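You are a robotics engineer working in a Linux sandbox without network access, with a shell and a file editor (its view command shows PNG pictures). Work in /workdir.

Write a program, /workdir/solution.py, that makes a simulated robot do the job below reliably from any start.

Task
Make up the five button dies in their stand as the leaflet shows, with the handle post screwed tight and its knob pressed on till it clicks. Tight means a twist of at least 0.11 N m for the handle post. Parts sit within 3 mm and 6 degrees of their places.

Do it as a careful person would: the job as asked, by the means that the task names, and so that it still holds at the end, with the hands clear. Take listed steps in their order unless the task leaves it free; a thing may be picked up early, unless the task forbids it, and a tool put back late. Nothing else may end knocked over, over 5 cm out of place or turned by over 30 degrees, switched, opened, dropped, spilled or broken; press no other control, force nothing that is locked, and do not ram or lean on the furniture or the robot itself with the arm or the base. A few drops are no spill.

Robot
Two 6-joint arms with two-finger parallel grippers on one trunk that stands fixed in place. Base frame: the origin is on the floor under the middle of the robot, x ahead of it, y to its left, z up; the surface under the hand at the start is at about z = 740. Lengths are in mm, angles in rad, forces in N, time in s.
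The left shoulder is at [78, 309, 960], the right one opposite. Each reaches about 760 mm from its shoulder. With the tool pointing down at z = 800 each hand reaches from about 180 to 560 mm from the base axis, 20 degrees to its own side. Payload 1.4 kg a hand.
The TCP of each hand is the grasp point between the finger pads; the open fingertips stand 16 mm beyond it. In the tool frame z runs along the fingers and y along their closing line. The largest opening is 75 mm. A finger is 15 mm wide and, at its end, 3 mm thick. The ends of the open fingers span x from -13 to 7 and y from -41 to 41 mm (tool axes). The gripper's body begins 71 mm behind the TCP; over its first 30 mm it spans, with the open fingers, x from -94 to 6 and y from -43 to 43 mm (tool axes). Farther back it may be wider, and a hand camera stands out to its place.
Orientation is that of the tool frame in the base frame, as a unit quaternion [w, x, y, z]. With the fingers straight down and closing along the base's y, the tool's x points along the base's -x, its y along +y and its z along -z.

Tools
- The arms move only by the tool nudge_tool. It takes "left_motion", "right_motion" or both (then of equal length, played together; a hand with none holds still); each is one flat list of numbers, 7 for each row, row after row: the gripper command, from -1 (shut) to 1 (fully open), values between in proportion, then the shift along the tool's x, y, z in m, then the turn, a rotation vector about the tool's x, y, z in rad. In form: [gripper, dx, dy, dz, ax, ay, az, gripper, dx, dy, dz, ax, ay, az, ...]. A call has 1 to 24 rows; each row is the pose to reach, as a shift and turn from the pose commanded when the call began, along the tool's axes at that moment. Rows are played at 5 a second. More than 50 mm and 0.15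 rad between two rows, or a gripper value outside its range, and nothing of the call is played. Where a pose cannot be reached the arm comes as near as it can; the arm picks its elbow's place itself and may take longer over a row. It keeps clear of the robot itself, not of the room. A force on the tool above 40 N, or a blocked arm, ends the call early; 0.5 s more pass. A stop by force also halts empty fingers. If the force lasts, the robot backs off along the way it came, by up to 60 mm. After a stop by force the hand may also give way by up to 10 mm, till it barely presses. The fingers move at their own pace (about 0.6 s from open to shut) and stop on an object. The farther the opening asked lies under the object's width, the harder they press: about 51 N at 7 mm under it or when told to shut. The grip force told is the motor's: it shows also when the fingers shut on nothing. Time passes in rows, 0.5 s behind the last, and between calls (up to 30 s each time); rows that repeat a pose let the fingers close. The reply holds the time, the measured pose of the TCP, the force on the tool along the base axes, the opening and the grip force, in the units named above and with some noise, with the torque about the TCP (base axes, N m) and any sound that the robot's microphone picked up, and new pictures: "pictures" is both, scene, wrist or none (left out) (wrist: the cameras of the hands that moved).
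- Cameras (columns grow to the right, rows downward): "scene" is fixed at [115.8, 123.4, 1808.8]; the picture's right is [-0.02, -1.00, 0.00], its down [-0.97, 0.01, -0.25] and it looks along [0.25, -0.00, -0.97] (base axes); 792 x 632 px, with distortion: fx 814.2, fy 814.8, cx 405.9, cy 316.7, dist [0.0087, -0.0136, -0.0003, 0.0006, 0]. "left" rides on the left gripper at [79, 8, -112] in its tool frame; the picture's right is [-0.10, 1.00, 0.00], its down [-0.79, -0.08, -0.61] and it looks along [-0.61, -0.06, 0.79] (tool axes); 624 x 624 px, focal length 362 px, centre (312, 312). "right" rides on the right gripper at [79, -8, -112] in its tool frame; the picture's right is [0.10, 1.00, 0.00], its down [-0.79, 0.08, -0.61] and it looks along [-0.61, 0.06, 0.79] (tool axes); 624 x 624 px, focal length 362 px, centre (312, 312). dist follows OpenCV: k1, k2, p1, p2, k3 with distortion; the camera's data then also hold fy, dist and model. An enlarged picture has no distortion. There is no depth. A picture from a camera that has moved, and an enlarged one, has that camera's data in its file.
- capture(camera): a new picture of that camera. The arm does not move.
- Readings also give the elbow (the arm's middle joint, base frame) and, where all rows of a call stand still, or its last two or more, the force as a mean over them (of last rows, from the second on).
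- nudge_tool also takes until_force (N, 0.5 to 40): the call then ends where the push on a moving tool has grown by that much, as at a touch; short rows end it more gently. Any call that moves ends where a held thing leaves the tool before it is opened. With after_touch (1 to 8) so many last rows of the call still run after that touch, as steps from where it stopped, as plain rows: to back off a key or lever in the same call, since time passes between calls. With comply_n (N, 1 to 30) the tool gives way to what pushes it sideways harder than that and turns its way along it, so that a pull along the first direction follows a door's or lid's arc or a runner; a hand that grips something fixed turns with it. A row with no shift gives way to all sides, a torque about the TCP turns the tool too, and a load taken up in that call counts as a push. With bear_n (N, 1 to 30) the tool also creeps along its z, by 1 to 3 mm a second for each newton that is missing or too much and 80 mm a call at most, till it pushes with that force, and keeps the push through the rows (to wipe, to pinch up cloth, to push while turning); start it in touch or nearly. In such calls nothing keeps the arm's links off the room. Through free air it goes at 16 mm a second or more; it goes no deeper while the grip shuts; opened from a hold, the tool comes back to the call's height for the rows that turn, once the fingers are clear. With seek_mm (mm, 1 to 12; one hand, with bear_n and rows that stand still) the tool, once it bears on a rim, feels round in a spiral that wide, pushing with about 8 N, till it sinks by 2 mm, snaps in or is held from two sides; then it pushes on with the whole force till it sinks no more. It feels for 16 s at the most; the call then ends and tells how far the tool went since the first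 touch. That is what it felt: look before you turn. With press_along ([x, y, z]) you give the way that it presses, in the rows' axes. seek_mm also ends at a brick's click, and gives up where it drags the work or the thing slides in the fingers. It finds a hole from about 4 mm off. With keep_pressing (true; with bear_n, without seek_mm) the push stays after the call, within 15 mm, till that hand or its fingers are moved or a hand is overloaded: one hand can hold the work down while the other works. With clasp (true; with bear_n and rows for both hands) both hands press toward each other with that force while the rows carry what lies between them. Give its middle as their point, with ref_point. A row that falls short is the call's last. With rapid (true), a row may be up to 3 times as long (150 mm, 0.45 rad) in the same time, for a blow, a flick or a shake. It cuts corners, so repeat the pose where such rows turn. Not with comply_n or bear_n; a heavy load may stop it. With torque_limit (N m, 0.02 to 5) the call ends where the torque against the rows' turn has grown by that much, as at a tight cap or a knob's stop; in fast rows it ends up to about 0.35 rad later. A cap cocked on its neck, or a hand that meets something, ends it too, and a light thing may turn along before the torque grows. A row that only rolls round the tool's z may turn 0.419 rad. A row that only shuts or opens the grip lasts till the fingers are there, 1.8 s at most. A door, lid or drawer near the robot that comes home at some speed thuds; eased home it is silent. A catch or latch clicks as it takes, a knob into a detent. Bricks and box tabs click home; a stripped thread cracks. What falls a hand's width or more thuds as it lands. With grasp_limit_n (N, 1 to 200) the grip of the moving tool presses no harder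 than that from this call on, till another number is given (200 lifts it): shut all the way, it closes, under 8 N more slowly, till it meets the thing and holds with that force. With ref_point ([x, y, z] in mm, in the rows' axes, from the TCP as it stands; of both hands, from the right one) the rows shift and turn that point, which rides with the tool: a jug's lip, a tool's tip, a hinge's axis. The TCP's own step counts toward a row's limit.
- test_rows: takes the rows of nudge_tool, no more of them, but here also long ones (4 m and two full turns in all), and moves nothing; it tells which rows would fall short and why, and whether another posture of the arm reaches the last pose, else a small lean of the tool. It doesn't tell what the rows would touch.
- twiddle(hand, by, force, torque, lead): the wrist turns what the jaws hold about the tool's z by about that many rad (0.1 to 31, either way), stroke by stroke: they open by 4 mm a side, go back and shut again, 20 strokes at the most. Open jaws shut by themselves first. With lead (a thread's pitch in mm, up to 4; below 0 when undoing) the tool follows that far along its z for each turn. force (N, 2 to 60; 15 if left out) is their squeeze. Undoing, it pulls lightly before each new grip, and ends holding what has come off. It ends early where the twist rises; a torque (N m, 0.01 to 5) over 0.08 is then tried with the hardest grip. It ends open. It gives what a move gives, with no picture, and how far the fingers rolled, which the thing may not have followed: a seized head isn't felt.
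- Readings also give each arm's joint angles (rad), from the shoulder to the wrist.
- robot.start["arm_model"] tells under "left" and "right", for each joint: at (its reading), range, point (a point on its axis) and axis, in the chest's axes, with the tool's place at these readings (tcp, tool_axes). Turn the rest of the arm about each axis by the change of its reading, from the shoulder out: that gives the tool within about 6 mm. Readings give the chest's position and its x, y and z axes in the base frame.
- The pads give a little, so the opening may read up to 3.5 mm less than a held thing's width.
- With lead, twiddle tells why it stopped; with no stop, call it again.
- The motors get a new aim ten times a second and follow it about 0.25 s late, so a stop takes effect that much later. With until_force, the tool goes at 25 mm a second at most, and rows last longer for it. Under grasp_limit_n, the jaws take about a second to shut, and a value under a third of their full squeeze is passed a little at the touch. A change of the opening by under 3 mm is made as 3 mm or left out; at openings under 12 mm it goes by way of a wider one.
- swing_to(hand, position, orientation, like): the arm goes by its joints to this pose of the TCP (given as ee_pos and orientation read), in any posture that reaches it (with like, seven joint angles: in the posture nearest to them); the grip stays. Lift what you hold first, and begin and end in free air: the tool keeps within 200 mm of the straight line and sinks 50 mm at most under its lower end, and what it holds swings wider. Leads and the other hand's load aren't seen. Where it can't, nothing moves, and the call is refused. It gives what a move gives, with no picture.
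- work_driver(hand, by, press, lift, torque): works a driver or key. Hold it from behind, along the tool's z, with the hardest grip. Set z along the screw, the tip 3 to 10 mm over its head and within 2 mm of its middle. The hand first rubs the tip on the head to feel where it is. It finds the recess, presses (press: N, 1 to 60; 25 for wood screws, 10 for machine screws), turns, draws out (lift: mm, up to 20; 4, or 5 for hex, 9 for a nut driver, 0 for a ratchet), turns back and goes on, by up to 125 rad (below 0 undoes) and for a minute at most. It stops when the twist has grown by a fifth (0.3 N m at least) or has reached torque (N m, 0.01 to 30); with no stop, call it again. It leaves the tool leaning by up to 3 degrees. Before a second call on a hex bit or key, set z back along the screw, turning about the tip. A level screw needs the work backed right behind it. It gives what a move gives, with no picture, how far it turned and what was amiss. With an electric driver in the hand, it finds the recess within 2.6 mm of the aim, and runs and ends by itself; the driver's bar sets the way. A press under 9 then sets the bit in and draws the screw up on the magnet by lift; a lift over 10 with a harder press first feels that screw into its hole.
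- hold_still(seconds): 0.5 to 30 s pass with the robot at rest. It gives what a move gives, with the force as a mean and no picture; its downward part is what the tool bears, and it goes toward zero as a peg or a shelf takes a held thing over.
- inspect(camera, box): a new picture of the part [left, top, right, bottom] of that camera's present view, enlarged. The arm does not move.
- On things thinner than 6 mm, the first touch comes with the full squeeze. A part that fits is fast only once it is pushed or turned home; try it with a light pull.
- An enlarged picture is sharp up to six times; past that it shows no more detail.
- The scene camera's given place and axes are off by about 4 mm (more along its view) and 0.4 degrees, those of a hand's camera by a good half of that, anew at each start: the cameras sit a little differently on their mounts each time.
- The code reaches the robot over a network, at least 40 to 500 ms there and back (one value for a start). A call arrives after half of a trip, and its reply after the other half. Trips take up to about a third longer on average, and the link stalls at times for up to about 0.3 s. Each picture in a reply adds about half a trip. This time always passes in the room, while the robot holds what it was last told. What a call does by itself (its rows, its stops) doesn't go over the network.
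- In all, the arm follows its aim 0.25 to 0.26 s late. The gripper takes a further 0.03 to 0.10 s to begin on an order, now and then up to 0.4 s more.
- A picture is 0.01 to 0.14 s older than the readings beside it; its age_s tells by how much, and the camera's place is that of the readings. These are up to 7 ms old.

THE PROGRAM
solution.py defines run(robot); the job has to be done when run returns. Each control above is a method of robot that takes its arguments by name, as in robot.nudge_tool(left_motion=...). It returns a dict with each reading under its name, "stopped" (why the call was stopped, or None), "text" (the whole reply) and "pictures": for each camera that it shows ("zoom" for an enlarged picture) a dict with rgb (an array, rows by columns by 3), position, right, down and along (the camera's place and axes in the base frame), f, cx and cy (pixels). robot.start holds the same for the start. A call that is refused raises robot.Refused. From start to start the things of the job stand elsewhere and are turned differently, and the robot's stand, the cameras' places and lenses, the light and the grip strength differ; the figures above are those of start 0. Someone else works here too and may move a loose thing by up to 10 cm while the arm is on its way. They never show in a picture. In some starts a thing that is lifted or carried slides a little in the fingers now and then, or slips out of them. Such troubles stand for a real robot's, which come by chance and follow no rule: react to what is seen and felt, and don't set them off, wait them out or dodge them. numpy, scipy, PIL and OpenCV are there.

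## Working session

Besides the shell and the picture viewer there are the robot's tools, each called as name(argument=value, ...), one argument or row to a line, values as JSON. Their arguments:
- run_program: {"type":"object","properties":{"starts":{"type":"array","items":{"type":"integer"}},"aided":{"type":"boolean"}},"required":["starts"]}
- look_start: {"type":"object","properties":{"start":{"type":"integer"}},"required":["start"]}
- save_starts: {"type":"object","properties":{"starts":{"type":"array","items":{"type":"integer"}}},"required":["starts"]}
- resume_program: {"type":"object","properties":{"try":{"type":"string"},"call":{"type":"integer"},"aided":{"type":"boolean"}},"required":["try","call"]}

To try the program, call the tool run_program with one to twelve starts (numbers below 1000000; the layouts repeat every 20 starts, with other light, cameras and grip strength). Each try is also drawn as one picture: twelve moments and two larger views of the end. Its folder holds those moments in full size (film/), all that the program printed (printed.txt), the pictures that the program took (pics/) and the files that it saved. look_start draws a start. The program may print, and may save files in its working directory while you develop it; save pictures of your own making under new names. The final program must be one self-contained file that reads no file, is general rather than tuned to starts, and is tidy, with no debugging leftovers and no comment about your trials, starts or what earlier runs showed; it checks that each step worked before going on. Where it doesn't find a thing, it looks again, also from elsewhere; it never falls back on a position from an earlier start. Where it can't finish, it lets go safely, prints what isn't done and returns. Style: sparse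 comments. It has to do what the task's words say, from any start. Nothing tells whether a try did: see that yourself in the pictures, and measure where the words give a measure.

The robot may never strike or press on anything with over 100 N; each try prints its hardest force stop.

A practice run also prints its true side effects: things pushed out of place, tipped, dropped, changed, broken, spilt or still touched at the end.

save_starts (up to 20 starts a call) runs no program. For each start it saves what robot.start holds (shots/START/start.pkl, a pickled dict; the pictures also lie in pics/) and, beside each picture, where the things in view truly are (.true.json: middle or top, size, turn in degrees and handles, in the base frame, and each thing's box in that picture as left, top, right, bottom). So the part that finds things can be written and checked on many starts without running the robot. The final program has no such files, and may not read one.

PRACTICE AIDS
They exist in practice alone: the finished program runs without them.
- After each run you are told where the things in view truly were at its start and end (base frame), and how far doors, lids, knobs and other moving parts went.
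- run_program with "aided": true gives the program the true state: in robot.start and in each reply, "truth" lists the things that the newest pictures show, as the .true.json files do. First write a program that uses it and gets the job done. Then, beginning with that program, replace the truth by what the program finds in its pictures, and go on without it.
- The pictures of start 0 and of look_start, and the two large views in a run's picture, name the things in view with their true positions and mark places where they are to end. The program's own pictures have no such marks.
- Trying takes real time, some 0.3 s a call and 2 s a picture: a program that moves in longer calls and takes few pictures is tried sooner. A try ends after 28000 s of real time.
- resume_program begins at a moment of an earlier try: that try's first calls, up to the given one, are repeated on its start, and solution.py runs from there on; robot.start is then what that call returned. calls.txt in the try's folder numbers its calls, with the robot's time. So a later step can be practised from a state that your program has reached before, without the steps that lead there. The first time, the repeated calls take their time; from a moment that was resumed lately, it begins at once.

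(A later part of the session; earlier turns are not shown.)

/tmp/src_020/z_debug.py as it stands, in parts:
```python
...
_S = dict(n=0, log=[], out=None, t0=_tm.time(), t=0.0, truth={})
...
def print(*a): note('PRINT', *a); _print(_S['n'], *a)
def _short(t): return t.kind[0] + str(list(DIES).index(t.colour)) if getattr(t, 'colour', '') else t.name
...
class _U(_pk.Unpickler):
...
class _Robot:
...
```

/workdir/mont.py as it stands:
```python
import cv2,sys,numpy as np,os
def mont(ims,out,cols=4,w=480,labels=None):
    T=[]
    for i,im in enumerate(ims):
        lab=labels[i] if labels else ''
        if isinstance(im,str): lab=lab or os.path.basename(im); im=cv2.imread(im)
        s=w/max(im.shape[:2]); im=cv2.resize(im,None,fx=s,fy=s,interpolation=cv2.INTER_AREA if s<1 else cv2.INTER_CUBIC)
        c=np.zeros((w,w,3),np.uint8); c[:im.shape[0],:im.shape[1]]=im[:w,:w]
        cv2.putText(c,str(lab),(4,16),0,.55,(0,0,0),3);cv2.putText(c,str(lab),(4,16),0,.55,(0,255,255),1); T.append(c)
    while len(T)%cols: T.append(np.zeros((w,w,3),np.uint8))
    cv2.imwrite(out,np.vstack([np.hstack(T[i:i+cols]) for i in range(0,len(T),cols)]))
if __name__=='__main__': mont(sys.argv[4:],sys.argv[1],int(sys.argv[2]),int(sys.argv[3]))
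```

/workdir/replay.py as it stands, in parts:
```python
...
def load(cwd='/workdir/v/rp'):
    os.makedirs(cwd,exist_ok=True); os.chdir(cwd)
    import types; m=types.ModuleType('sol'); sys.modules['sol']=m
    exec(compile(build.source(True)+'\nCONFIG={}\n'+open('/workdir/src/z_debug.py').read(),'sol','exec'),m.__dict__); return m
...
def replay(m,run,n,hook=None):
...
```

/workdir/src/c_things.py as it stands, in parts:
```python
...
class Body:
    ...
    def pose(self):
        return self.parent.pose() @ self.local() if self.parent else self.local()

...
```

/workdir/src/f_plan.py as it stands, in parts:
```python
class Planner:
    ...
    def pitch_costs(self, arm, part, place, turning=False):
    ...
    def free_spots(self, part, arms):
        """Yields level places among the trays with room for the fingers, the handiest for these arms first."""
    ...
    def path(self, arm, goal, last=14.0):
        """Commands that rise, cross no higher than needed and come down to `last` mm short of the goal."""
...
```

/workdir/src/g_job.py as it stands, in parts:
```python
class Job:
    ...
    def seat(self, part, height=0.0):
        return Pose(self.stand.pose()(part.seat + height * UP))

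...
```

run_program(
  starts=[12,14,15,9,3,0,34,20],
)

```text
start 12: the program ran to its end; ended at 1465 s after 558 calls; force stops 0; side effects: none; picture: runs/022_start12/film.png
truly, at the start (base frame, mm): die stand middle [462.0, 67.0, 759.0], turned 82.0 degrees; smallest anvil middle [351.0, 293.0, 758.0], turned -90.0 degrees; smallest brass sleeve middle [360.0, -186.0, 759.0], turned -89.0 degrees; yellow plunger middle [547.0, -330.0, 762.0], turned -89.0 degrees; small anvil middle [452.0, -184.0, 758.0], turned -89.0 degrees; small brass sleeve middle [443.0, 367.0, 759.0], turned -90.0 degrees; green plunger middle [534.0, 441.0, 762.0], turned -90.0 degrees; medium anvil middle [443.0, 293.0, 758.0], turned -90.0 degrees; medium brass sleeve middle [544.0, -182.0, 759.0], turned -89.0 degrees; red plunger middle [442.0, 441.0, 762.0], turned -90.0 degrees; large anvil middle [455.0, -332.0, 758.0], turned -89.0 degrees; large brass sleeve middle [351.0, 367.0, 759.0], turned -90.0 degrees; blue plunger middle [454.0, -258.0, 762.0], turned -89.0 degrees; largest anvil middle [535.0, 367.0, 758.0], turned -90.0 degrees; largest brass sleeve middle [362.0, -260.0, 759.0], turned -89.0 degrees; black plunger middle [535.0, 293.0, 762.0], turned -90.0 degrees
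truly, at the end (base frame, mm): die stand middle [462.0, 67.0, 759.0], turned 82.0 degrees; smallest brass sleeve middle [508.0, 22.0, 793.0], turned -91.0 degrees; yellow plunger middle [508.0, 22.0, 813.0], turned -44.0 degrees; small brass sleeve middle [518.0, 96.0, 793.0], turned -90.0 degrees; green plunger middle [517.0, 96.0, 813.0], turned -105.0 degrees; medium brass sleeve middle [451.0, 130.0, 793.0], turned 61.0 degrees; red plunger middle [451.0, 130.0, 813.0], turned -104.0 degrees; large brass sleeve middle [398.0, 76.0, 793.0], turned -120.0 degrees; blue plunger middle [398.0, 76.0, 813.0], turned -73.0 degrees; largest brass sleeve middle [433.0, 10.0, 793.0], turned -28.0 degrees; black plunger middle [434.0, 10.0, 812.0], turned -164.0 degrees; handle post middle [462.0, 67.0, 814.0], turned 31.0 degrees; handle knob middle [462.0, 67.0, 867.0], turned 2.0 degrees; cream die tray middle [443.0, 367.0, 746.0], turned -90.0 degrees; grey die tray middle [454.0, -258.0, 746.0], turned -89.0 degrees

start 14: the program ran to its end; ended at 1382 s after 559 calls; force stops 0; side effects: none; picture: runs/022_start14/film.png
truly, at the start (base frame, mm): die stand middle [474.0, 79.0, 759.0], turned -131.0 degrees; smallest anvil middle [401.0, 289.0, 758.0], turned -89.0 degrees; smallest brass sleeve middle [389.0, -130.0, 759.0], turned -90.0 degrees; yellow plunger middle [574.0, -276.0, 762.0], turned -90.0 degrees; small anvil middle [481.0, -129.0, 758.0], turned -90.0 degrees; small brass sleeve middle [492.0, 365.0, 759.0], turned -89.0 degrees; green plunger middle [582.0, 441.0, 762.0], turned -89.0 degrees; medium anvil middle [493.0, 291.0, 758.0], turned -89.0 degrees; medium brass sleeve middle [573.0, -128.0, 759.0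], turned -90.0 degrees; red plunger middle [490.0, 439.0, 762.0], turned -89.0 degrees; large anvil middle [482.0, -277.0, 758.0], turned -90.0 degrees; large brass sleeve middle [400.0, 363.0, 759.0], turned -89.0 degrees; blue plunger middle [482.0, -203.0, 762.0], turned -90.0 degrees; largest anvil middle [584.0, 367.0, 758.0], turned -89.0 degrees; largest brass sleeve middle [390.0, -204.0, 759.0], turned -90.0 degrees; black plunger middle [585.0, 293.0, 762.0], turned -89.0 degrees
truly, at the end (base frame, mm): die stand middle [474.0, 79.0, 759.0], turned -131.0 degrees; smallest brass sleeve middle [459.0, 140.0, 793.0], turned -44.0 degrees; yellow plunger middle [459.0, 140.0, 813.0], turned 1.0 degrees; small brass sleeve middle [411.0, 84.0, 793.0], turned -119.0 degrees; green plunger middle [411.0, 84.0, 812.0], turned -135.0 degrees; medium brass sleeve middle [450.0, 20.0, 793.0], turned -15.0 degrees; red plunger middle [449.0, 20.0, 813.0], turned -118.0 degrees; large brass sleeve middle [522.0, 36.0, 793.0], turned -149.0 degrees; blue plunger middle [522.0, 36.0, 813.0], turned -59.0 degrees; largest brass sleeve middle [528.0, 112.0, 793.0], turned 1.0 degrees; black plunger middle [528.0, 112.0, 813.0], turned -88.0 degrees; handle post middle [474.0, 79.0, 814.0], turned -45.0 degrees; handle knob middle [474.0, 79.0, 867.0], turned -43.0 degrees; cream die tray middle [492.0, 365.0, 746.0], turned -89.0 degrees; grey die tray middle [482.0, -203.0, 746.0], turned -90.0 degrees
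331 the red sleeve slipped out of the fingers

start 15: the program ran to its end; ended at 1458 s after 545 calls; force stops 0; side effects: none; picture: runs/022_start15/film.png
truly, at the start (base frame, mm): die stand middle [283.0, 197.0, 759.0], turned 68.0 degrees; smallest anvil middle [211.0, 449.0, 758.0], turned -81.0 degrees; smallest brass sleeve middle [217.0, -59.0, 759.0], turned -92.0 degrees; yellow plunger middle [395.0, -214.0, 762.0], turned -92.0 degrees; small anvil middle [309.0, -63.0, 758.0], turned -92.0 degrees; small brass sleeve middle [290.0, 537.0, 759.0], turned -81.0 degrees; green plunger middle [369.0, 625.0, 762.0], turned -81.0 degrees; medium anvil middle [302.0, 464.0, 758.0], turned -81.0 degrees; medium brass sleeve middle [400.0, -66.0, 759.0], turned -92.0 degrees; red plunger middle [278.0, 610.0, 762.0], turned -81.0 degrees; large anvil middle [303.0, -211.0, 758.0], turned -92.0 degrees; large brass sleeve middle [199.0, 522.0, 759.0], turned -81.0 degrees; blue plunger middle [306.0, -137.0, 762.0], turned -92.0 degrees; largest anvil middle [381.0, 552.0, 758.0], turned -81.0 degrees; largest brass sleeve middle [214.0, -133.0, 759.0], turned -92.0 degrees; black plunger middle [392.0, 479.0, 762.0], turned -81.0 degrees
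truly, at the end (base frame, mm): die stand middle [283.0, 197.0, 759.0], turned 68.0 degrees; smallest anvil middle [211.0, 449.0, 758.0], turned -81.0 degrees; smallest brass sleeve middle [217.0, -59.0, 759.0], turned -92.0 degrees; yellow plunger middle [395.0, -214.0, 762.0], turned -92.0 degrees; small brass sleeve middle [344.0, 212.0, 793.0], turned -155.0 degrees; green plunger middle [344.0, 212.0, 813.0], turned -141.0 degrees; medium brass sleeve middle [287.0, 261.0, 793.0], turned -1.0 degrees; red plunger middle [287.0, 261.0, 813.0], turned -172.0 degrees; large brass sleeve middle [224.0, 220.0, 793.0], turned -36.0 degrees; blue plunger middle [224.0, 220.0, 813.0], turned 118.0 degrees; largest brass sleeve middle [241.0, 148.0, 793.0], turned -138.0 degrees; black plunger middle [242.0, 148.0, 813.0], turned -141.0 degrees; handle post middle [283.0, 197.0, 814.0], turned -32.0 degrees; handle knob middle [283.0, 197.0, 867.0], turned -18.0 degrees; cream die tray middle [290.0, 537.0, 746.0], turned -81.0 degrees; grey die tray middle [306.0, -137.0, 746.0], turned -92.0 degrees
303 FAILED yellow anvil no hand can bring the yellow anvil to its place
353 the blue sleeve slipped out of the fingers

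start 9: the program ran to its end; ended at 1495 s after 614 calls; force stops 0; side effects: none; picture: runs/022_start9/film.png
truly, at the start (base frame, mm): die stand middle [321.0, 194.0, 759.0], turned 84.0 degrees; smallest anvil middle [205.0, 381.0, 758.0], turned -93.0 degrees; smallest brass sleeve middle [180.0, -90.0, 759.0], turned -88.0 degrees; yellow plunger middle [370.0, -231.0, 762.0], turned -88.0 degrees; small anvil middle [272.0, -86.0, 758.0], turned -88.0 degrees; small brass sleeve middle [301.0, 450.0, 759.0], turned -93.0 degrees; green plunger middle [397.0, 519.0, 762.0], turned -93.0 degrees; medium anvil middle [297.0, 376.0, 758.0], turned -93.0 degrees; medium brass sleeve middle [364.0, -83.0, 759.0], turned -88.0 degrees; red plunger middle [305.0, 524.0, 762.0], turned -93.0 degrees; large anvil middle [278.0, -234.0, 758.0], turned -88.0 degrees; large brass sleeve middle [209.0, 455.0, 759.0], turned -93.0 degrees; blue plunger middle [275.0, -160.0, 762.0], turned -88.0 degrees; largest anvil middle [393.0, 445.0, 758.0], turned -93.0 degrees; largest brass sleeve middle [183.0, -164.0, 759.0], turned -88.0 degrees; black plunger middle [389.0, 371.0, 762.0], turned -93.0 degrees
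truly, at the end (base frame, mm): die stand middle [321.0, 194.0, 759.0], turned 84.0 degrees; smallest brass sleeve middle [367.0, 150.0, 793.0], turned -12.0 degrees; yellow plunger middle [367.0, 150.0, 813.0], turned 2.0 degrees; small brass sleeve middle [376.0, 224.0, 793.0], turned -153.0 degrees; green plunger middle [376.0, 224.0, 813.0], turned -123.0 degrees; medium brass sleeve middle [308.0, 255.0, 793.0], turned 32.0 degrees; red plunger middle [308.0, 255.0, 813.0], turned -152.0 degrees; large brass sleeve middle [257.0, 201.0, 793.0], turned -152.0 degrees; blue plunger middle [256.0, 201.0, 813.0], turned -12.0 degrees; largest brass sleeve middle [294.0, 135.0, 793.0], turned -72.0 degrees; black plunger middle [294.0, 134.0, 813.0], turned -123.0 degrees; handle post middle [321.0, 194.0, 814.0], turned -26.0 degrees; handle knob middle [321.0, 194.0, 867.0], turned -42.0 degrees; cream die tray middle [301.0, 450.0, 746.0], turned -93.0 degrees; grey die tray middle [275.0, -160.0, 746.0], turned -88.0 degrees
337 the blue sleeve slipped out of the fingers
578 the knob is not where it was

start 3: the program ran to its end; ended at 1198 s after 494 calls; force stops 0; side effects: none; picture: runs/022_start3/film.png
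truly, at the start (base frame, mm): die stand middle [278.0, 159.0, 759.0], turned 62.0 degrees; smallest anvil middle [207.0, 427.0, 758.0], turned -93.0 degrees; smallest brass sleeve middle [206.0, -47.0, 759.0], turned -96.0 degrees; yellow plunger middle [372.0, -215.0, 762.0], turned -96.0 degrees; small anvil middle [297.0, -57.0, 758.0], turned -96.0 degrees; small brass sleeve middle [303.0, 496.0, 759.0], turned -93.0 degrees; green plunger middle [398.0, 565.0, 762.0], turned -93.0 degrees; medium anvil middle [298.0, 422.0, 758.0], turned -93.0 degrees; medium brass sleeve middle [389.0, -68.0, 759.0], turned -96.0 degrees; red plunger middle [307.0, 570.0, 762.0], turned -93.0 degrees; large anvil middle [281.0, -204.0, 758.0], turned -96.0 degrees; large brass sleeve middle [211.0, 501.0, 759.0], turned -93.0 degrees; blue plunger middle [289.0, -131.0, 762.0], turned -96.0 degrees; largest anvil middle [394.0, 491.0, 758.0], turned -93.0 degrees; largest brass sleeve middle [198.0, -121.0, 759.0], turned -96.0 degrees; black plunger middle [390.0, 417.0, 762.0], turned -93.0 degrees
truly, at the end (base frame, mm): die stand middle [278.0, 159.0, 759.0], turned 62.0 degrees; smallest brass sleeve middle [306.0, 100.0, 793.0], turned -127.0 degrees; yellow plunger middle [306.0, 100.0, 813.0], turned -81.0 degrees; small brass sleeve middle [341.0, 168.0, 793.0], turned 147.0 degrees; green plunger middle [341.0, 168.0, 812.0], turned -153.0 degrees; medium brass sleeve middle [289.0, 221.0, 793.0], turned -141.0 degrees; red plunger middle [288.0, 221.0, 813.0], turned -154.0 degrees; large brass sleeve middle [221.0, 188.0, 793.0], turned -62.0 degrees; blue plunger middle [221.0, 188.0, 813.0], turned 9.0 degrees; largest brass sleeve middle [232.0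, 114.0, 793.0], turned -63.0 degrees; black plunger middle [232.0, 113.0, 813.0], turned 146.0 degrees; handle post middle [278.0, 159.0, 814.0], turned -38.0 degrees; handle knob middle [278.0, 159.0, 867.0], turned -21.0 degrees; cream die tray middle [303.0, 496.0, 746.0], turned -93.0 degrees; grey die tray middle [289.0, -131.0, 746.0], turned -96.0 degrees

start 0: the program ran to its end; ended at 1498 s after 566 calls; force stops 0; side effects: none; picture: runs/022_start0/film.png
truly, at the start (base frame, mm): die stand middle [375.0, 142.0, 759.0], turned -130.0 degrees; smallest anvil middle [302.0, 375.0, 758.0], turned -90.0 degrees; smallest brass sleeve middle [285.0, -100.0, 759.0], turned -92.0 degrees; yellow plunger middle [464.0, -255.0, 762.0], turned -92.0 degrees; small anvil middle [377.0, -104.0, 758.0], turned -92.0 degrees; small brass sleeve middle [393.0, 449.0, 759.0], turned -90.0 degrees; green plunger middle [485.0, 524.0, 762.0], turned -90.0 degrees; medium anvil middle [394.0, 375.0, 758.0], turned -90.0 degrees; medium brass sleeve middle [469.0, -107.0, 759.0], turned -92.0 degrees; red plunger middle [393.0, 523.0, 762.0], turned -90.0 degrees; large anvil middle [372.0, -252.0, 758.0], turned -92.0 degrees; large brass sleeve middle [301.0, 449.0, 759.0], turned -90.0 degrees; blue plunger middle [374.0, -178.0, 762.0], turned -92.0 degrees; largest anvil middle [485.0, 450.0, 758.0], turned -90.0 degrees; largest brass sleeve middle [282.0, -174.0, 759.0], turned -92.0 degrees; black plunger middle [486.0, 376.0, 762.0], turned -90.0 degrees
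truly, at the end (base frame, mm): die stand middle [374.0, 142.0, 759.0], turned -130.0 degrees; smallest brass sleeve middle [359.0, 204.0, 793.0], turned -107.0 degrees; yellow plunger middle [359.0, 203.0, 813.0], turned 28.0 degrees; small brass sleeve middle [310.0, 146.0, 793.0], turned -45.0 degrees; green plunger middle [310.0, 146.0, 813.0], turned -121.0 degrees; medium brass sleeve middle [350.0, 83.0, 793.0], turned -62.0 degrees; red plunger middle [350.0, 83.0, 813.0], turned -135.0 degrees; large brass sleeve middle [423.0, 101.0, 793.0], turned -165.0 degrees; blue plunger middle [423.0, 101.0, 813.0], turned -2.0 degrees; largest brass sleeve middle [428.0, 176.0, 793.0], turned -1.0 degrees; black plunger middle [428.0, 176.0, 813.0], turned -105.0 degrees; handle post middle [374.0, 142.0, 814.0], turned -32.0 degrees; handle knob middle [374.0, 142.0, 867.0], turned -62.0 degrees; cream die tray middle [393.0, 449.0, 746.0], turned -90.0 degrees; grey die tray middle [374.0, -178.0, 746.0], turned -92.0 degrees
231 the green anvil slipped out of the fingers

start 34: the program ran to its end; ended at 3131 s after 1132 calls; force stops 0; side effects: none; picture: runs/022_start34/film.png
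truly, at the start (base frame, mm): die stand middle [474.0, 79.0, 759.0], turned -131.0 degrees; smallest anvil middle [401.0, 289.0, 758.0], turned -89.0 degrees; smallest brass sleeve middle [389.0, -130.0, 759.0], turned -90.0 degrees; yellow plunger middle [574.0, -276.0, 762.0], turned -90.0 degrees; small anvil middle [481.0, -129.0, 758.0], turned -90.0 degrees; small brass sleeve middle [492.0, 365.0, 759.0], turned -89.0 degrees; green plunger middle [582.0, 441.0, 762.0], turned -89.0 degrees; medium anvil middle [493.0, 291.0, 758.0], turned -89.0 degrees; medium brass sleeve middle [573.0, -128.0, 759.0], turned -90.0 degrees; red plunger middle [490.0, 439.0, 762.0], turned -89.0 degrees; large anvil middle [482.0, -277.0, 758.0], turned -90.0 degrees; large brass sleeve middle [400.0, 363.0, 759.0], turned -89.0 degrees; blue plunger middle [482.0, -203.0, 762.0], turned -90.0 degrees; largest anvil middle [584.0, 367.0, 758.0], turned -89.0 degrees; largest brass sleeve middle [390.0, -204.0, 759.0], turned -90.0 degrees; black plunger middle [585.0, 293.0, 762.0], turned -89.0 degrees
truly, at the end (base frame, mm): die stand middle [474.0, 79.0, 759.0], turned -131.0 degrees; smallest anvil middle [459.0, 141.0, 780.0], turned -13.0 degrees; smallest brass sleeve middle [459.0, 141.0, 793.0], turned -44.0 degrees; yellow plunger middle [574.0, -276.0, 762.0], turned -90.0 degrees; small anvil middle [410.0, 84.0, 780.0], turned -88.0 degrees; small brass sleeve middle [410.0, 84.0, 793.0], turned -73.0 degrees; green plunger middle [582.0, 441.0, 762.0], turned -89.0 degrees; medium anvil middle [449.0, 20.0, 780.0], turned 166.0 degrees; medium brass sleeve middle [478.0, -4.0, 785.0], turned -57.0 degrees; red plunger middle [490.0, 439.0, 762.0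], turned -89.0 degrees; large anvil middle [522.0, 37.0, 780.0], turned -45.0 degrees; large brass sleeve middle [522.0, 37.0, 793.0], turned -134.0 degrees; blue plunger middle [482.0, -203.0, 762.0], turned -90.0 degrees; largest anvil middle [528.0, 112.0, 780.0], turned -74.0 degrees; largest brass sleeve middle [528.0, 112.0, 793.0], turned 0.0 degrees; black plunger middle [547.0, 210.0, 762.0], turned -106.0 degrees
321 the red sleeve slipped out of the fingers
708 FAILED red sleeve not found: red sleeve
753 the black plunger slipped out of the fingers
1131 FAILED black plunger not found: black plunger
1132 Not finished: not found: black plunger

start 20: the program ran to its end; ended at 1505 s after 541 calls; force stops 0; side effects: none; picture: runs/022_start20/film.png
truly, at the start (base frame, mm): die stand middle [375.0, 142.0, 759.0], turned -130.0 degrees; smallest anvil middle [302.0, 375.0, 758.0], turned -90.0 degrees; smallest brass sleeve middle [285.0, -100.0, 759.0], turned -92.0 degrees; yellow plunger middle [464.0, -255.0, 762.0], turned -92.0 degrees; small anvil middle [377.0, -104.0, 758.0], turned -92.0 degrees; small brass sleeve middle [393.0, 449.0, 759.0], turned -90.0 degrees; green plunger middle [485.0, 524.0, 762.0], turned -90.0 degrees; medium anvil middle [394.0, 375.0, 758.0], turned -90.0 degrees; medium brass sleeve middle [469.0, -107.0, 759.0], turned -92.0 degrees; red plunger middle [393.0, 523.0, 762.0], turned -90.0 degrees; large anvil middle [372.0, -252.0, 758.0], turned -92.0 degrees; large brass sleeve middle [301.0, 449.0, 759.0], turned -90.0 degrees; blue plunger middle [374.0, -178.0, 762.0], turned -92.0 degrees; largest anvil middle [485.0, 450.0, 758.0], turned -90.0 degrees; largest brass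 sleeve middle [282.0, -174.0, 759.0], turned -92.0 degrees; black plunger middle [486.0, 376.0, 762.0], turned -90.0 degrees
truly, at the end (base frame, mm): die stand middle [374.0, 142.0, 759.0], turned -130.0 degrees; smallest brass sleeve middle [358.0, 204.0, 793.0], turned -32.0 degrees; yellow plunger middle [358.0, 203.0, 813.0], turned 28.0 degrees; small brass sleeve middle [310.0, 146.0, 793.0], turned -105.0 degrees; green plunger middle [310.0, 145.0, 812.0], turned -105.0 degrees; medium brass sleeve middle [351.0, 82.0, 793.0], turned -44.0 degrees; red plunger middle [350.0, 82.0, 813.0], turned -135.0 degrees; large brass sleeve middle [423.0, 101.0, 793.0], turned -165.0 degrees; blue plunger middle [423.0, 101.0, 813.0], turned -2.0 degrees; largest brass sleeve middle [428.0, 176.0, 793.0], turned -2.0 degrees; black plunger middle [428.0, 176.0, 813.0], turned -105.0 degrees; handle post middle [374.0, 142.0, 814.0], turned -31.0 degrees; handle knob middle [374.0, 142.0, 867.0], turned -62.0 degrees; cream die tray middle [393.0, 449.0, 746.0], turned -90.0 degrees; grey die tray middle [374.0, -178.0, 746.0], turned -92.0 degrees
```

```bash
cd /workdir && for s in 14 15 9 0 34; do echo "-- $s"; grep -B3 -A4 SLIP runs/022_start$s/notes.txt | grep -E "in hand|text|SLIP|look" | cut -c1-170; done; grep -H -E "SLID|rename|lost" runs/022_*/notes.txt | cut -c6-150; grep "route yellow anvil" runs/022_start15/notes.txt; ls runs/022_start34/pics/*scene*
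```

```text
-- 14
 328 look right stand:87/0.0 tray:73/0.2 s2:78 [ 0.2 -0.4 -0.6] [-0.2 -0.1 -0.1]
 328 in hand [ 1.45  0.2  15.07] [-0.35 -0.   -0.94]
 329    text nudge_tool stopped in row 9 (right hand): the held thing left the tool; the commanded pose is now the measured one
 329 SLIP red sleeve [ 569.75 -136.68  740.  ] [ 566.3  -137.69  821.01]
 334 look right stand:81/0.2 tray:88/0.4 a1:73/0.1 a2:77/0.1 s0:72/0.5 s1:74 p1:63/0.4 p4:83 +s2:80 [ 0.3 -0.1  0.9] [ 0.   0.2 -0. ]
-- 15
 350 look left  [0. 0. 0.] [0. 0. 0.]
 350 in hand [ 1.69  0.35 15.7 ] [ 0.17 -0.   -0.99]
 351    text nudge_tool stopped in row 5 (left hand): the held thing left the tool; the commanded pose is now the measured one
 351 SLIP blue sleeve [199.92 528.51 740.  ] [204.47 529.69 807.86]
 356 look left s3:83 p0:76 p2:77 p3:68 +s1:79 [-0.3 -0.5 -0.5] [ 0.  -0.  -0.1]
-- 9
 334 look left tray:94/0.2 s1:76 s3:79 p0:63 p2:72 p3:82/0.4 [ 0.1 -0.5 -0.1] [-0.1 -0.1  0.1]
 334 in hand [ 0.07 -0.12 14.71] [-0.18  0.   -0.98]
 335    text nudge_tool stopped in row 5 (left hand): the held thing left the tool; the commanded pose is now the measured one
 335 SLIP blue sleeve [363.56 457.28 740.  ] [362.01 455.6  816.1 ]
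 340 look left stand:95/0.0 tray:94/0.5 s3:78 p0:65 p2:70 p3:76 +s1:82 [-0.5  1.   1.1] [0.  0.2 0. ]
-- 0
 228 look left tray:55/0.2 a3:60 s0:79/0.5 s2:79 s4:89 p1:82/0.5 knob:68/0.2 [-0.3  0.6 -0.2] [ 0.  -0.1 -0. ]
 228 in hand [ 0.03 -0.19 16.44] [-0.33  0.   -0.95]
 229    text nudge_tool stopped in row 17 (left hand): the held thing left the tool; the commanded pose is now the measured one
 229 SLIP green anvil [365.02  31.75 740.  ] [360.49  34.54 844.52]
 234 look left stand:81/0.3 tray:82 post:73 a0:69 a1:70 a2:68 s0:79 s2:84 s4:76 p1:87/0.2 knob:73 +a3:60 [-0.3  0.2  0.3] [-0.1  0.   0. ]
-- 34
 318 look right tray:76/0.2 s2:84 [ 0.1  0.2 -0.2] [ 0. -0.  0.]
 318 in hand [ 0.02  0.1  13.81] [-0.34  0.   -0.94]
 319    text nudge_tool stopped in row 22 (right hand): the held thing left the tool; the commanded pose is now the measured one
 319 SLIP red sleeve [446.64  19.62 740.  ] [444.52  15.76 841.27]
 328 look left stand:80/0.5 tray:91/0.3 tray:86/0.3 post:76/0.6 a1:77/0.1 a2:87/0.4 a3:68 a4:69 s0:63/0.2 s1:84 s2:44 s4:77/0.4 [ 0.1 -0.5  0.1] [-0.2  0.1  0. ]
 750 look left tray:91/0.3 p0:70 p2:67/0.3 p3:68 [-0.8 -0.7  0.1] [0.  0.1 0. ]
 750 in hand [ 1.9  -0.16 16.38] [-0.36  0.   -0.93]
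 751    text nudge_tool stopped in row 16 (left hand): the held thing left the tool; the commanded pose is now the measured one
 751 SLIP black plunger [551.62 204.15 740.  ] [547.69 204.8  845.27]
 756 look left stand:83/0.3 tray:86/0.1 tray:92/0.4 post:81 a0:86/0.2 a1:62/0.1 a4:79/0.3 s0:81 s1:77 s4:77 [ 0.2 -0.6 -0. ] [-0.  -0.1  0. ]
022_start0/notes.txt: 147 lost black plunger
022_start0/notes.txt: 548 SLID 0.57 0.73 [-2.76  1.58  0.71  0.06  0.11 -0.  ]
022_start12/notes.txt: 390 lost yellow sleeve
022_start12/notes.txt: 524 SLID 0.65 0.81 [ 0.5   0.47  1.03  0.08 -0.09 -0.  ]
022_start14/notes.txt: 293 SLID 0.34 0.81 [ 0.02 -0.03 -4.02 -0.02 -0.01 -0.  ]
022_start15/notes.txt:  23 rename red anvil yellow anvil [0.36 0.45 0.44 0.21 0.48]
022_start15/notes.txt:  23 rename yellow anvil red anvil [0. 0. 0. 0. 0.]
022_start20/notes.txt: 295 lost red sleeve
022_start20/notes.txt: 525 SLID 0.64 0.77 [-2.08  1.24  2.05  0.01  0.01 -0.  ]
022_start3/notes.txt: 140 lost black plunger
022_start34/notes.txt:  37 SLID 0.60 0.77 [ 0.17  0.08 -0.72 -0.   -0.   -0.  ]
022_start34/notes.txt: 141 lost black plunger
022_start9/notes.txt:  38 SLID 0.19 0.56 [ -2.04  -3.65 -15.11   0.01   0.01   0.  ]
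022_start9/notes.txt: 578 lost knob
 303 route yellow anvil left inf -20.00 None [inf inf inf inf inf inf inf]
runs/022_start34/pics/000_scene.json
runs/022_start34/pics/000_scene.png
runs/022_start34/pics/007_scene.json
runs/022_start34/pics/007_scene.png
runs/022_start34/pics/1202_scene.json
runs/022_start34/pics/1202_scene.png
runs/022_start34/pics/365_scene.json
runs/022_start34/pics/365_scene.png
runs/022_start34/pics/770_scene.json
runs/022_start34/pics/770_scene.png
runs/022_start34/pics/814_scene.json
runs/022_start34/pics/814_scene.png
```

```bash
cd /workdir && python3 mont.py v/a.png 3 520 runs/022_start34/o0328_left.jpg runs/022_start34/o0756_left.jpg runs/022_start34/pics/814_scene.png runs/022_start14/o029[13]_*.jpg runs/022_start9/o0038_*.jpg; awk '$1>=30 && $1<=44' runs/022_start9/notes.txt | cut -c1-150
```

```text
  30 went right 26 lag [-0.19 -0.99 -2.49] off [0.02 0.84 0.03]
  31 look right stand:70/0.3 tray:75/0.4 post:79 a3:68 s2:81 p1:62/0.5 p4:72 [-0.6  0.2 -1.8] [ 0.3 -0.   0.3]
  32 at grasp off [ 0.53 -0.39  0.12] lag [-1.16 -1.09 -2.14] 0.00
  33 gap 24.80 26.00
  34 look right stand:92/0.0 tray:55/0.2 post:76 a3:62/0.4 s2:91 p1:80 p4:75 [ 1.3 -0.4 -1.1] [0.  0.  0.1]
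  34 in hand [ 0.47  0.1  13.92] [-0.18  0.   -0.98]
  37 went right 26 lag [ 1.87 -1.19 -9.53] off [-1.99  1.17  7.49]
  38 SLID 0.19 0.56 [ -2.04  -3.65 -15.11   0.01   0.01   0.  ]
  38 look right stand:82/0.1 tray:89/0.1 post:56 [-0.2 -7.  -4.9] [-0.7 -0.1 -0.1]
  38 in hand [ 7.93 -0.02 27.91] [-0.16  0.   -0.99]
  41 lower 0.20 [-1.8 -2.5  7.2] [  6.31   6.53 -14.97]
  42 set down [-5.28 -8.64  3.54] [-1.5 -3.7  5.6]
  44 route post left 1.10 0.00 None [ 1.08 14.13]
```

View /workdir/v/a.png

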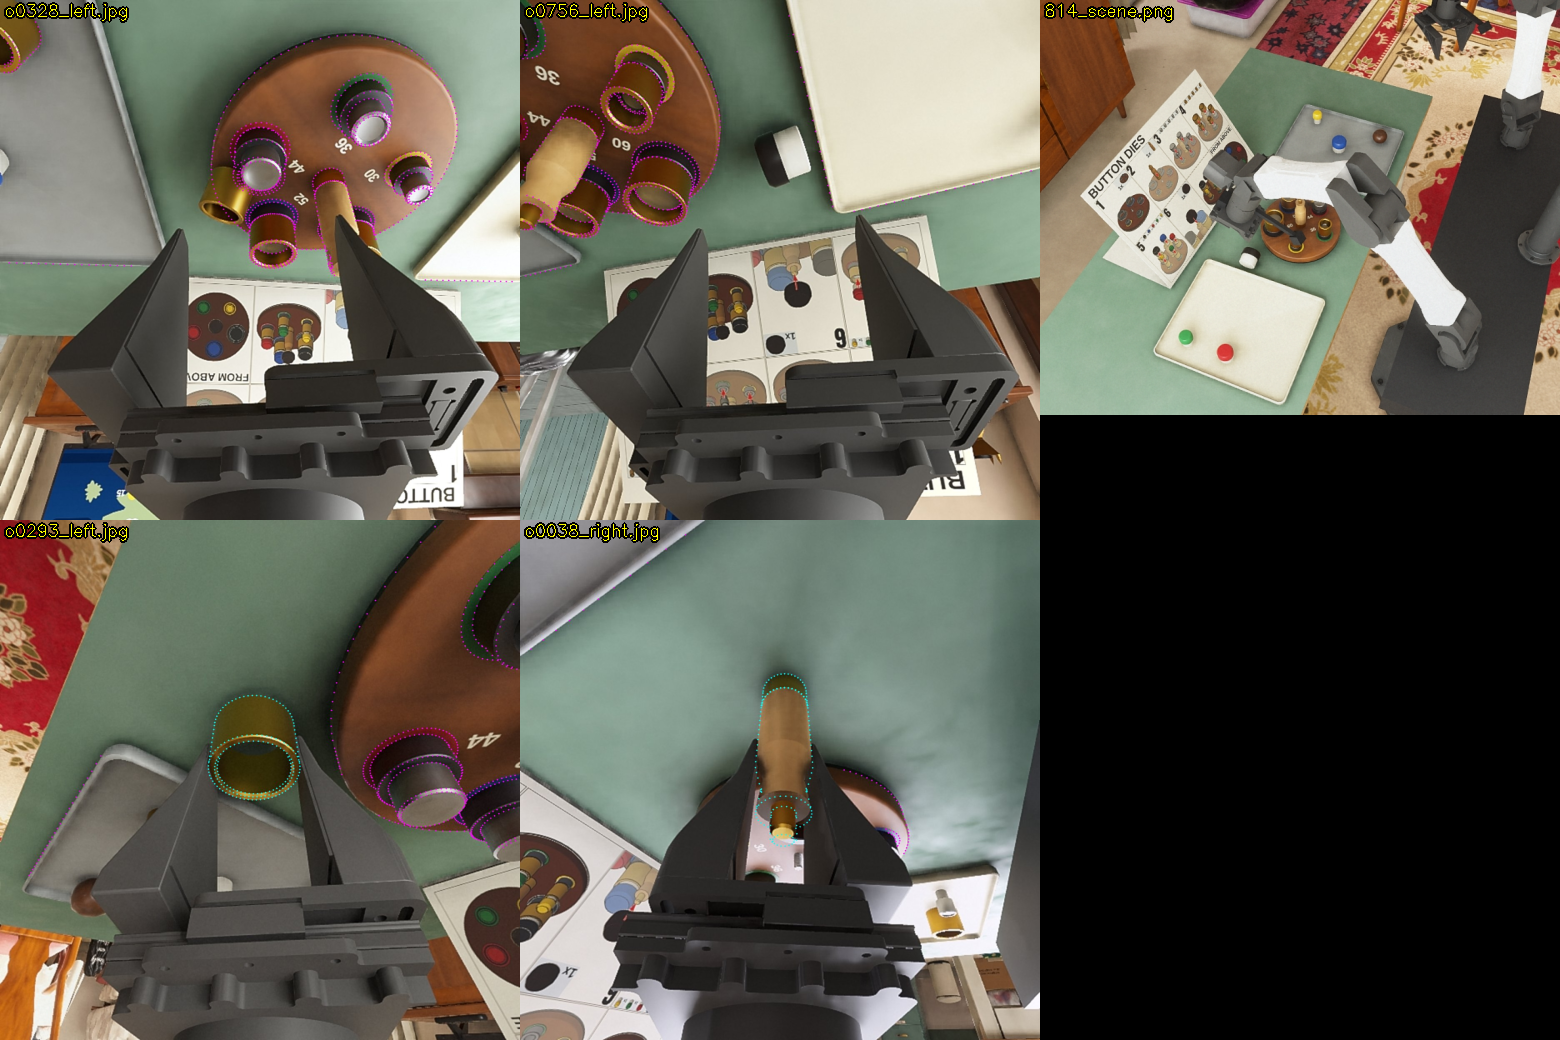

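```bash
cd /workdir && grep "=====" runs/022_start15/notes.txt | sed -n 6p; cat > cpl.py <<'E'
import replay,pickle,numpy as np
m=replay.load()
def cp(run,n):
    class R: start=pickle.load(open('/workdir/runs/%s/start.pkl'%run,'rb')); Refused=KeyError
    m._S['robot']=m._Robot(R); return m._U(open('/workdir/runs/%s/cp%04d.pkl'%(run,n),'rb')).load()
E
cat > /tmp/q.py <<'E'
import sys; sys.path.insert(0,'/workdir')
from cpl import *
job=cp('022_start15',303); w=job.world; p=w.parts[5]; P=job.planner
print(p.name,p.pose().p,job.seat(p).p,[(m._short(t),t.pose().p.round()) for t in w.parts if t.parent is None and t.pose().p[1]>300])
for arm in job.arms: print(P.pitch_costs(arm,p,p.pose()),P.pitch_costs(arm,p,job.seat(p)))
print([s.p for s in m.islice(P.free_spots(p,job.arms[:1]),5)])
E
python3 /tmp/q.py;  awk '$1>=20 && $1<=30' runs/022_start15/notes.txt | cut -c1-150
```

```text
 303 ===== yellow anvil sim 828 real 823 cpu 109
yellow anvil [341.4  210.49 740.21] [313.58 139.81 766.19] [('s1', array([195., 526., 740.])), ('s3', array([287., 540., 740.])), ('p0', array([390., 481., 740.])), ('p2', array([276., 615., 740.])), ('p3', array([368., 628., 740.]))]
[inf inf inf inf inf inf] [3.71 1.79 0.77 0.57 1.92 5.27]
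[inf inf inf inf inf inf] [5.8  4.8  6.52  inf 2.8  2.73]
[array([275.,  55., 740.]), array([320.,  55., 740.]), array([365.,  85., 740.]), array([350.,  25., 740.]), array([290.,  10., 740.])]
  20 look right tray:80/0.5 post:73 a1:62 a3:67 s2:82 p1:82 p4:73 [ 1.1 -1.1  0.2] [-0.1  0.1 -0.1]
  22 went right 11 lag [ 1.31 -1.35 -2.02] off [-1.58  1.64 -0.43]
  23 look right tray:82/0.5 post:72 a3:59 s2:80 p1:86/0.5 p4:69 +a2:42 [-0.7  1.2 -0.9] [-0.2 -0.   0. ]
  23 rename red anvil yellow anvil [0.36 0.45 0.44 0.21 0.48]
  23 rename yellow anvil red anvil [0. 0. 0. 0. 0.]
  26 went right 30 lag [ 0.   -0.11 -2.44] off [ 0.13 -0.18  0.35]
  29 went left 27 lag [-0.35 -1.99 -1.28] off [ 0.35  1.99 -1.22]
  30 look left a3:55 a4:47 [-5.6  5.2  7.8] [ 0.6  3.  -0.5]
```

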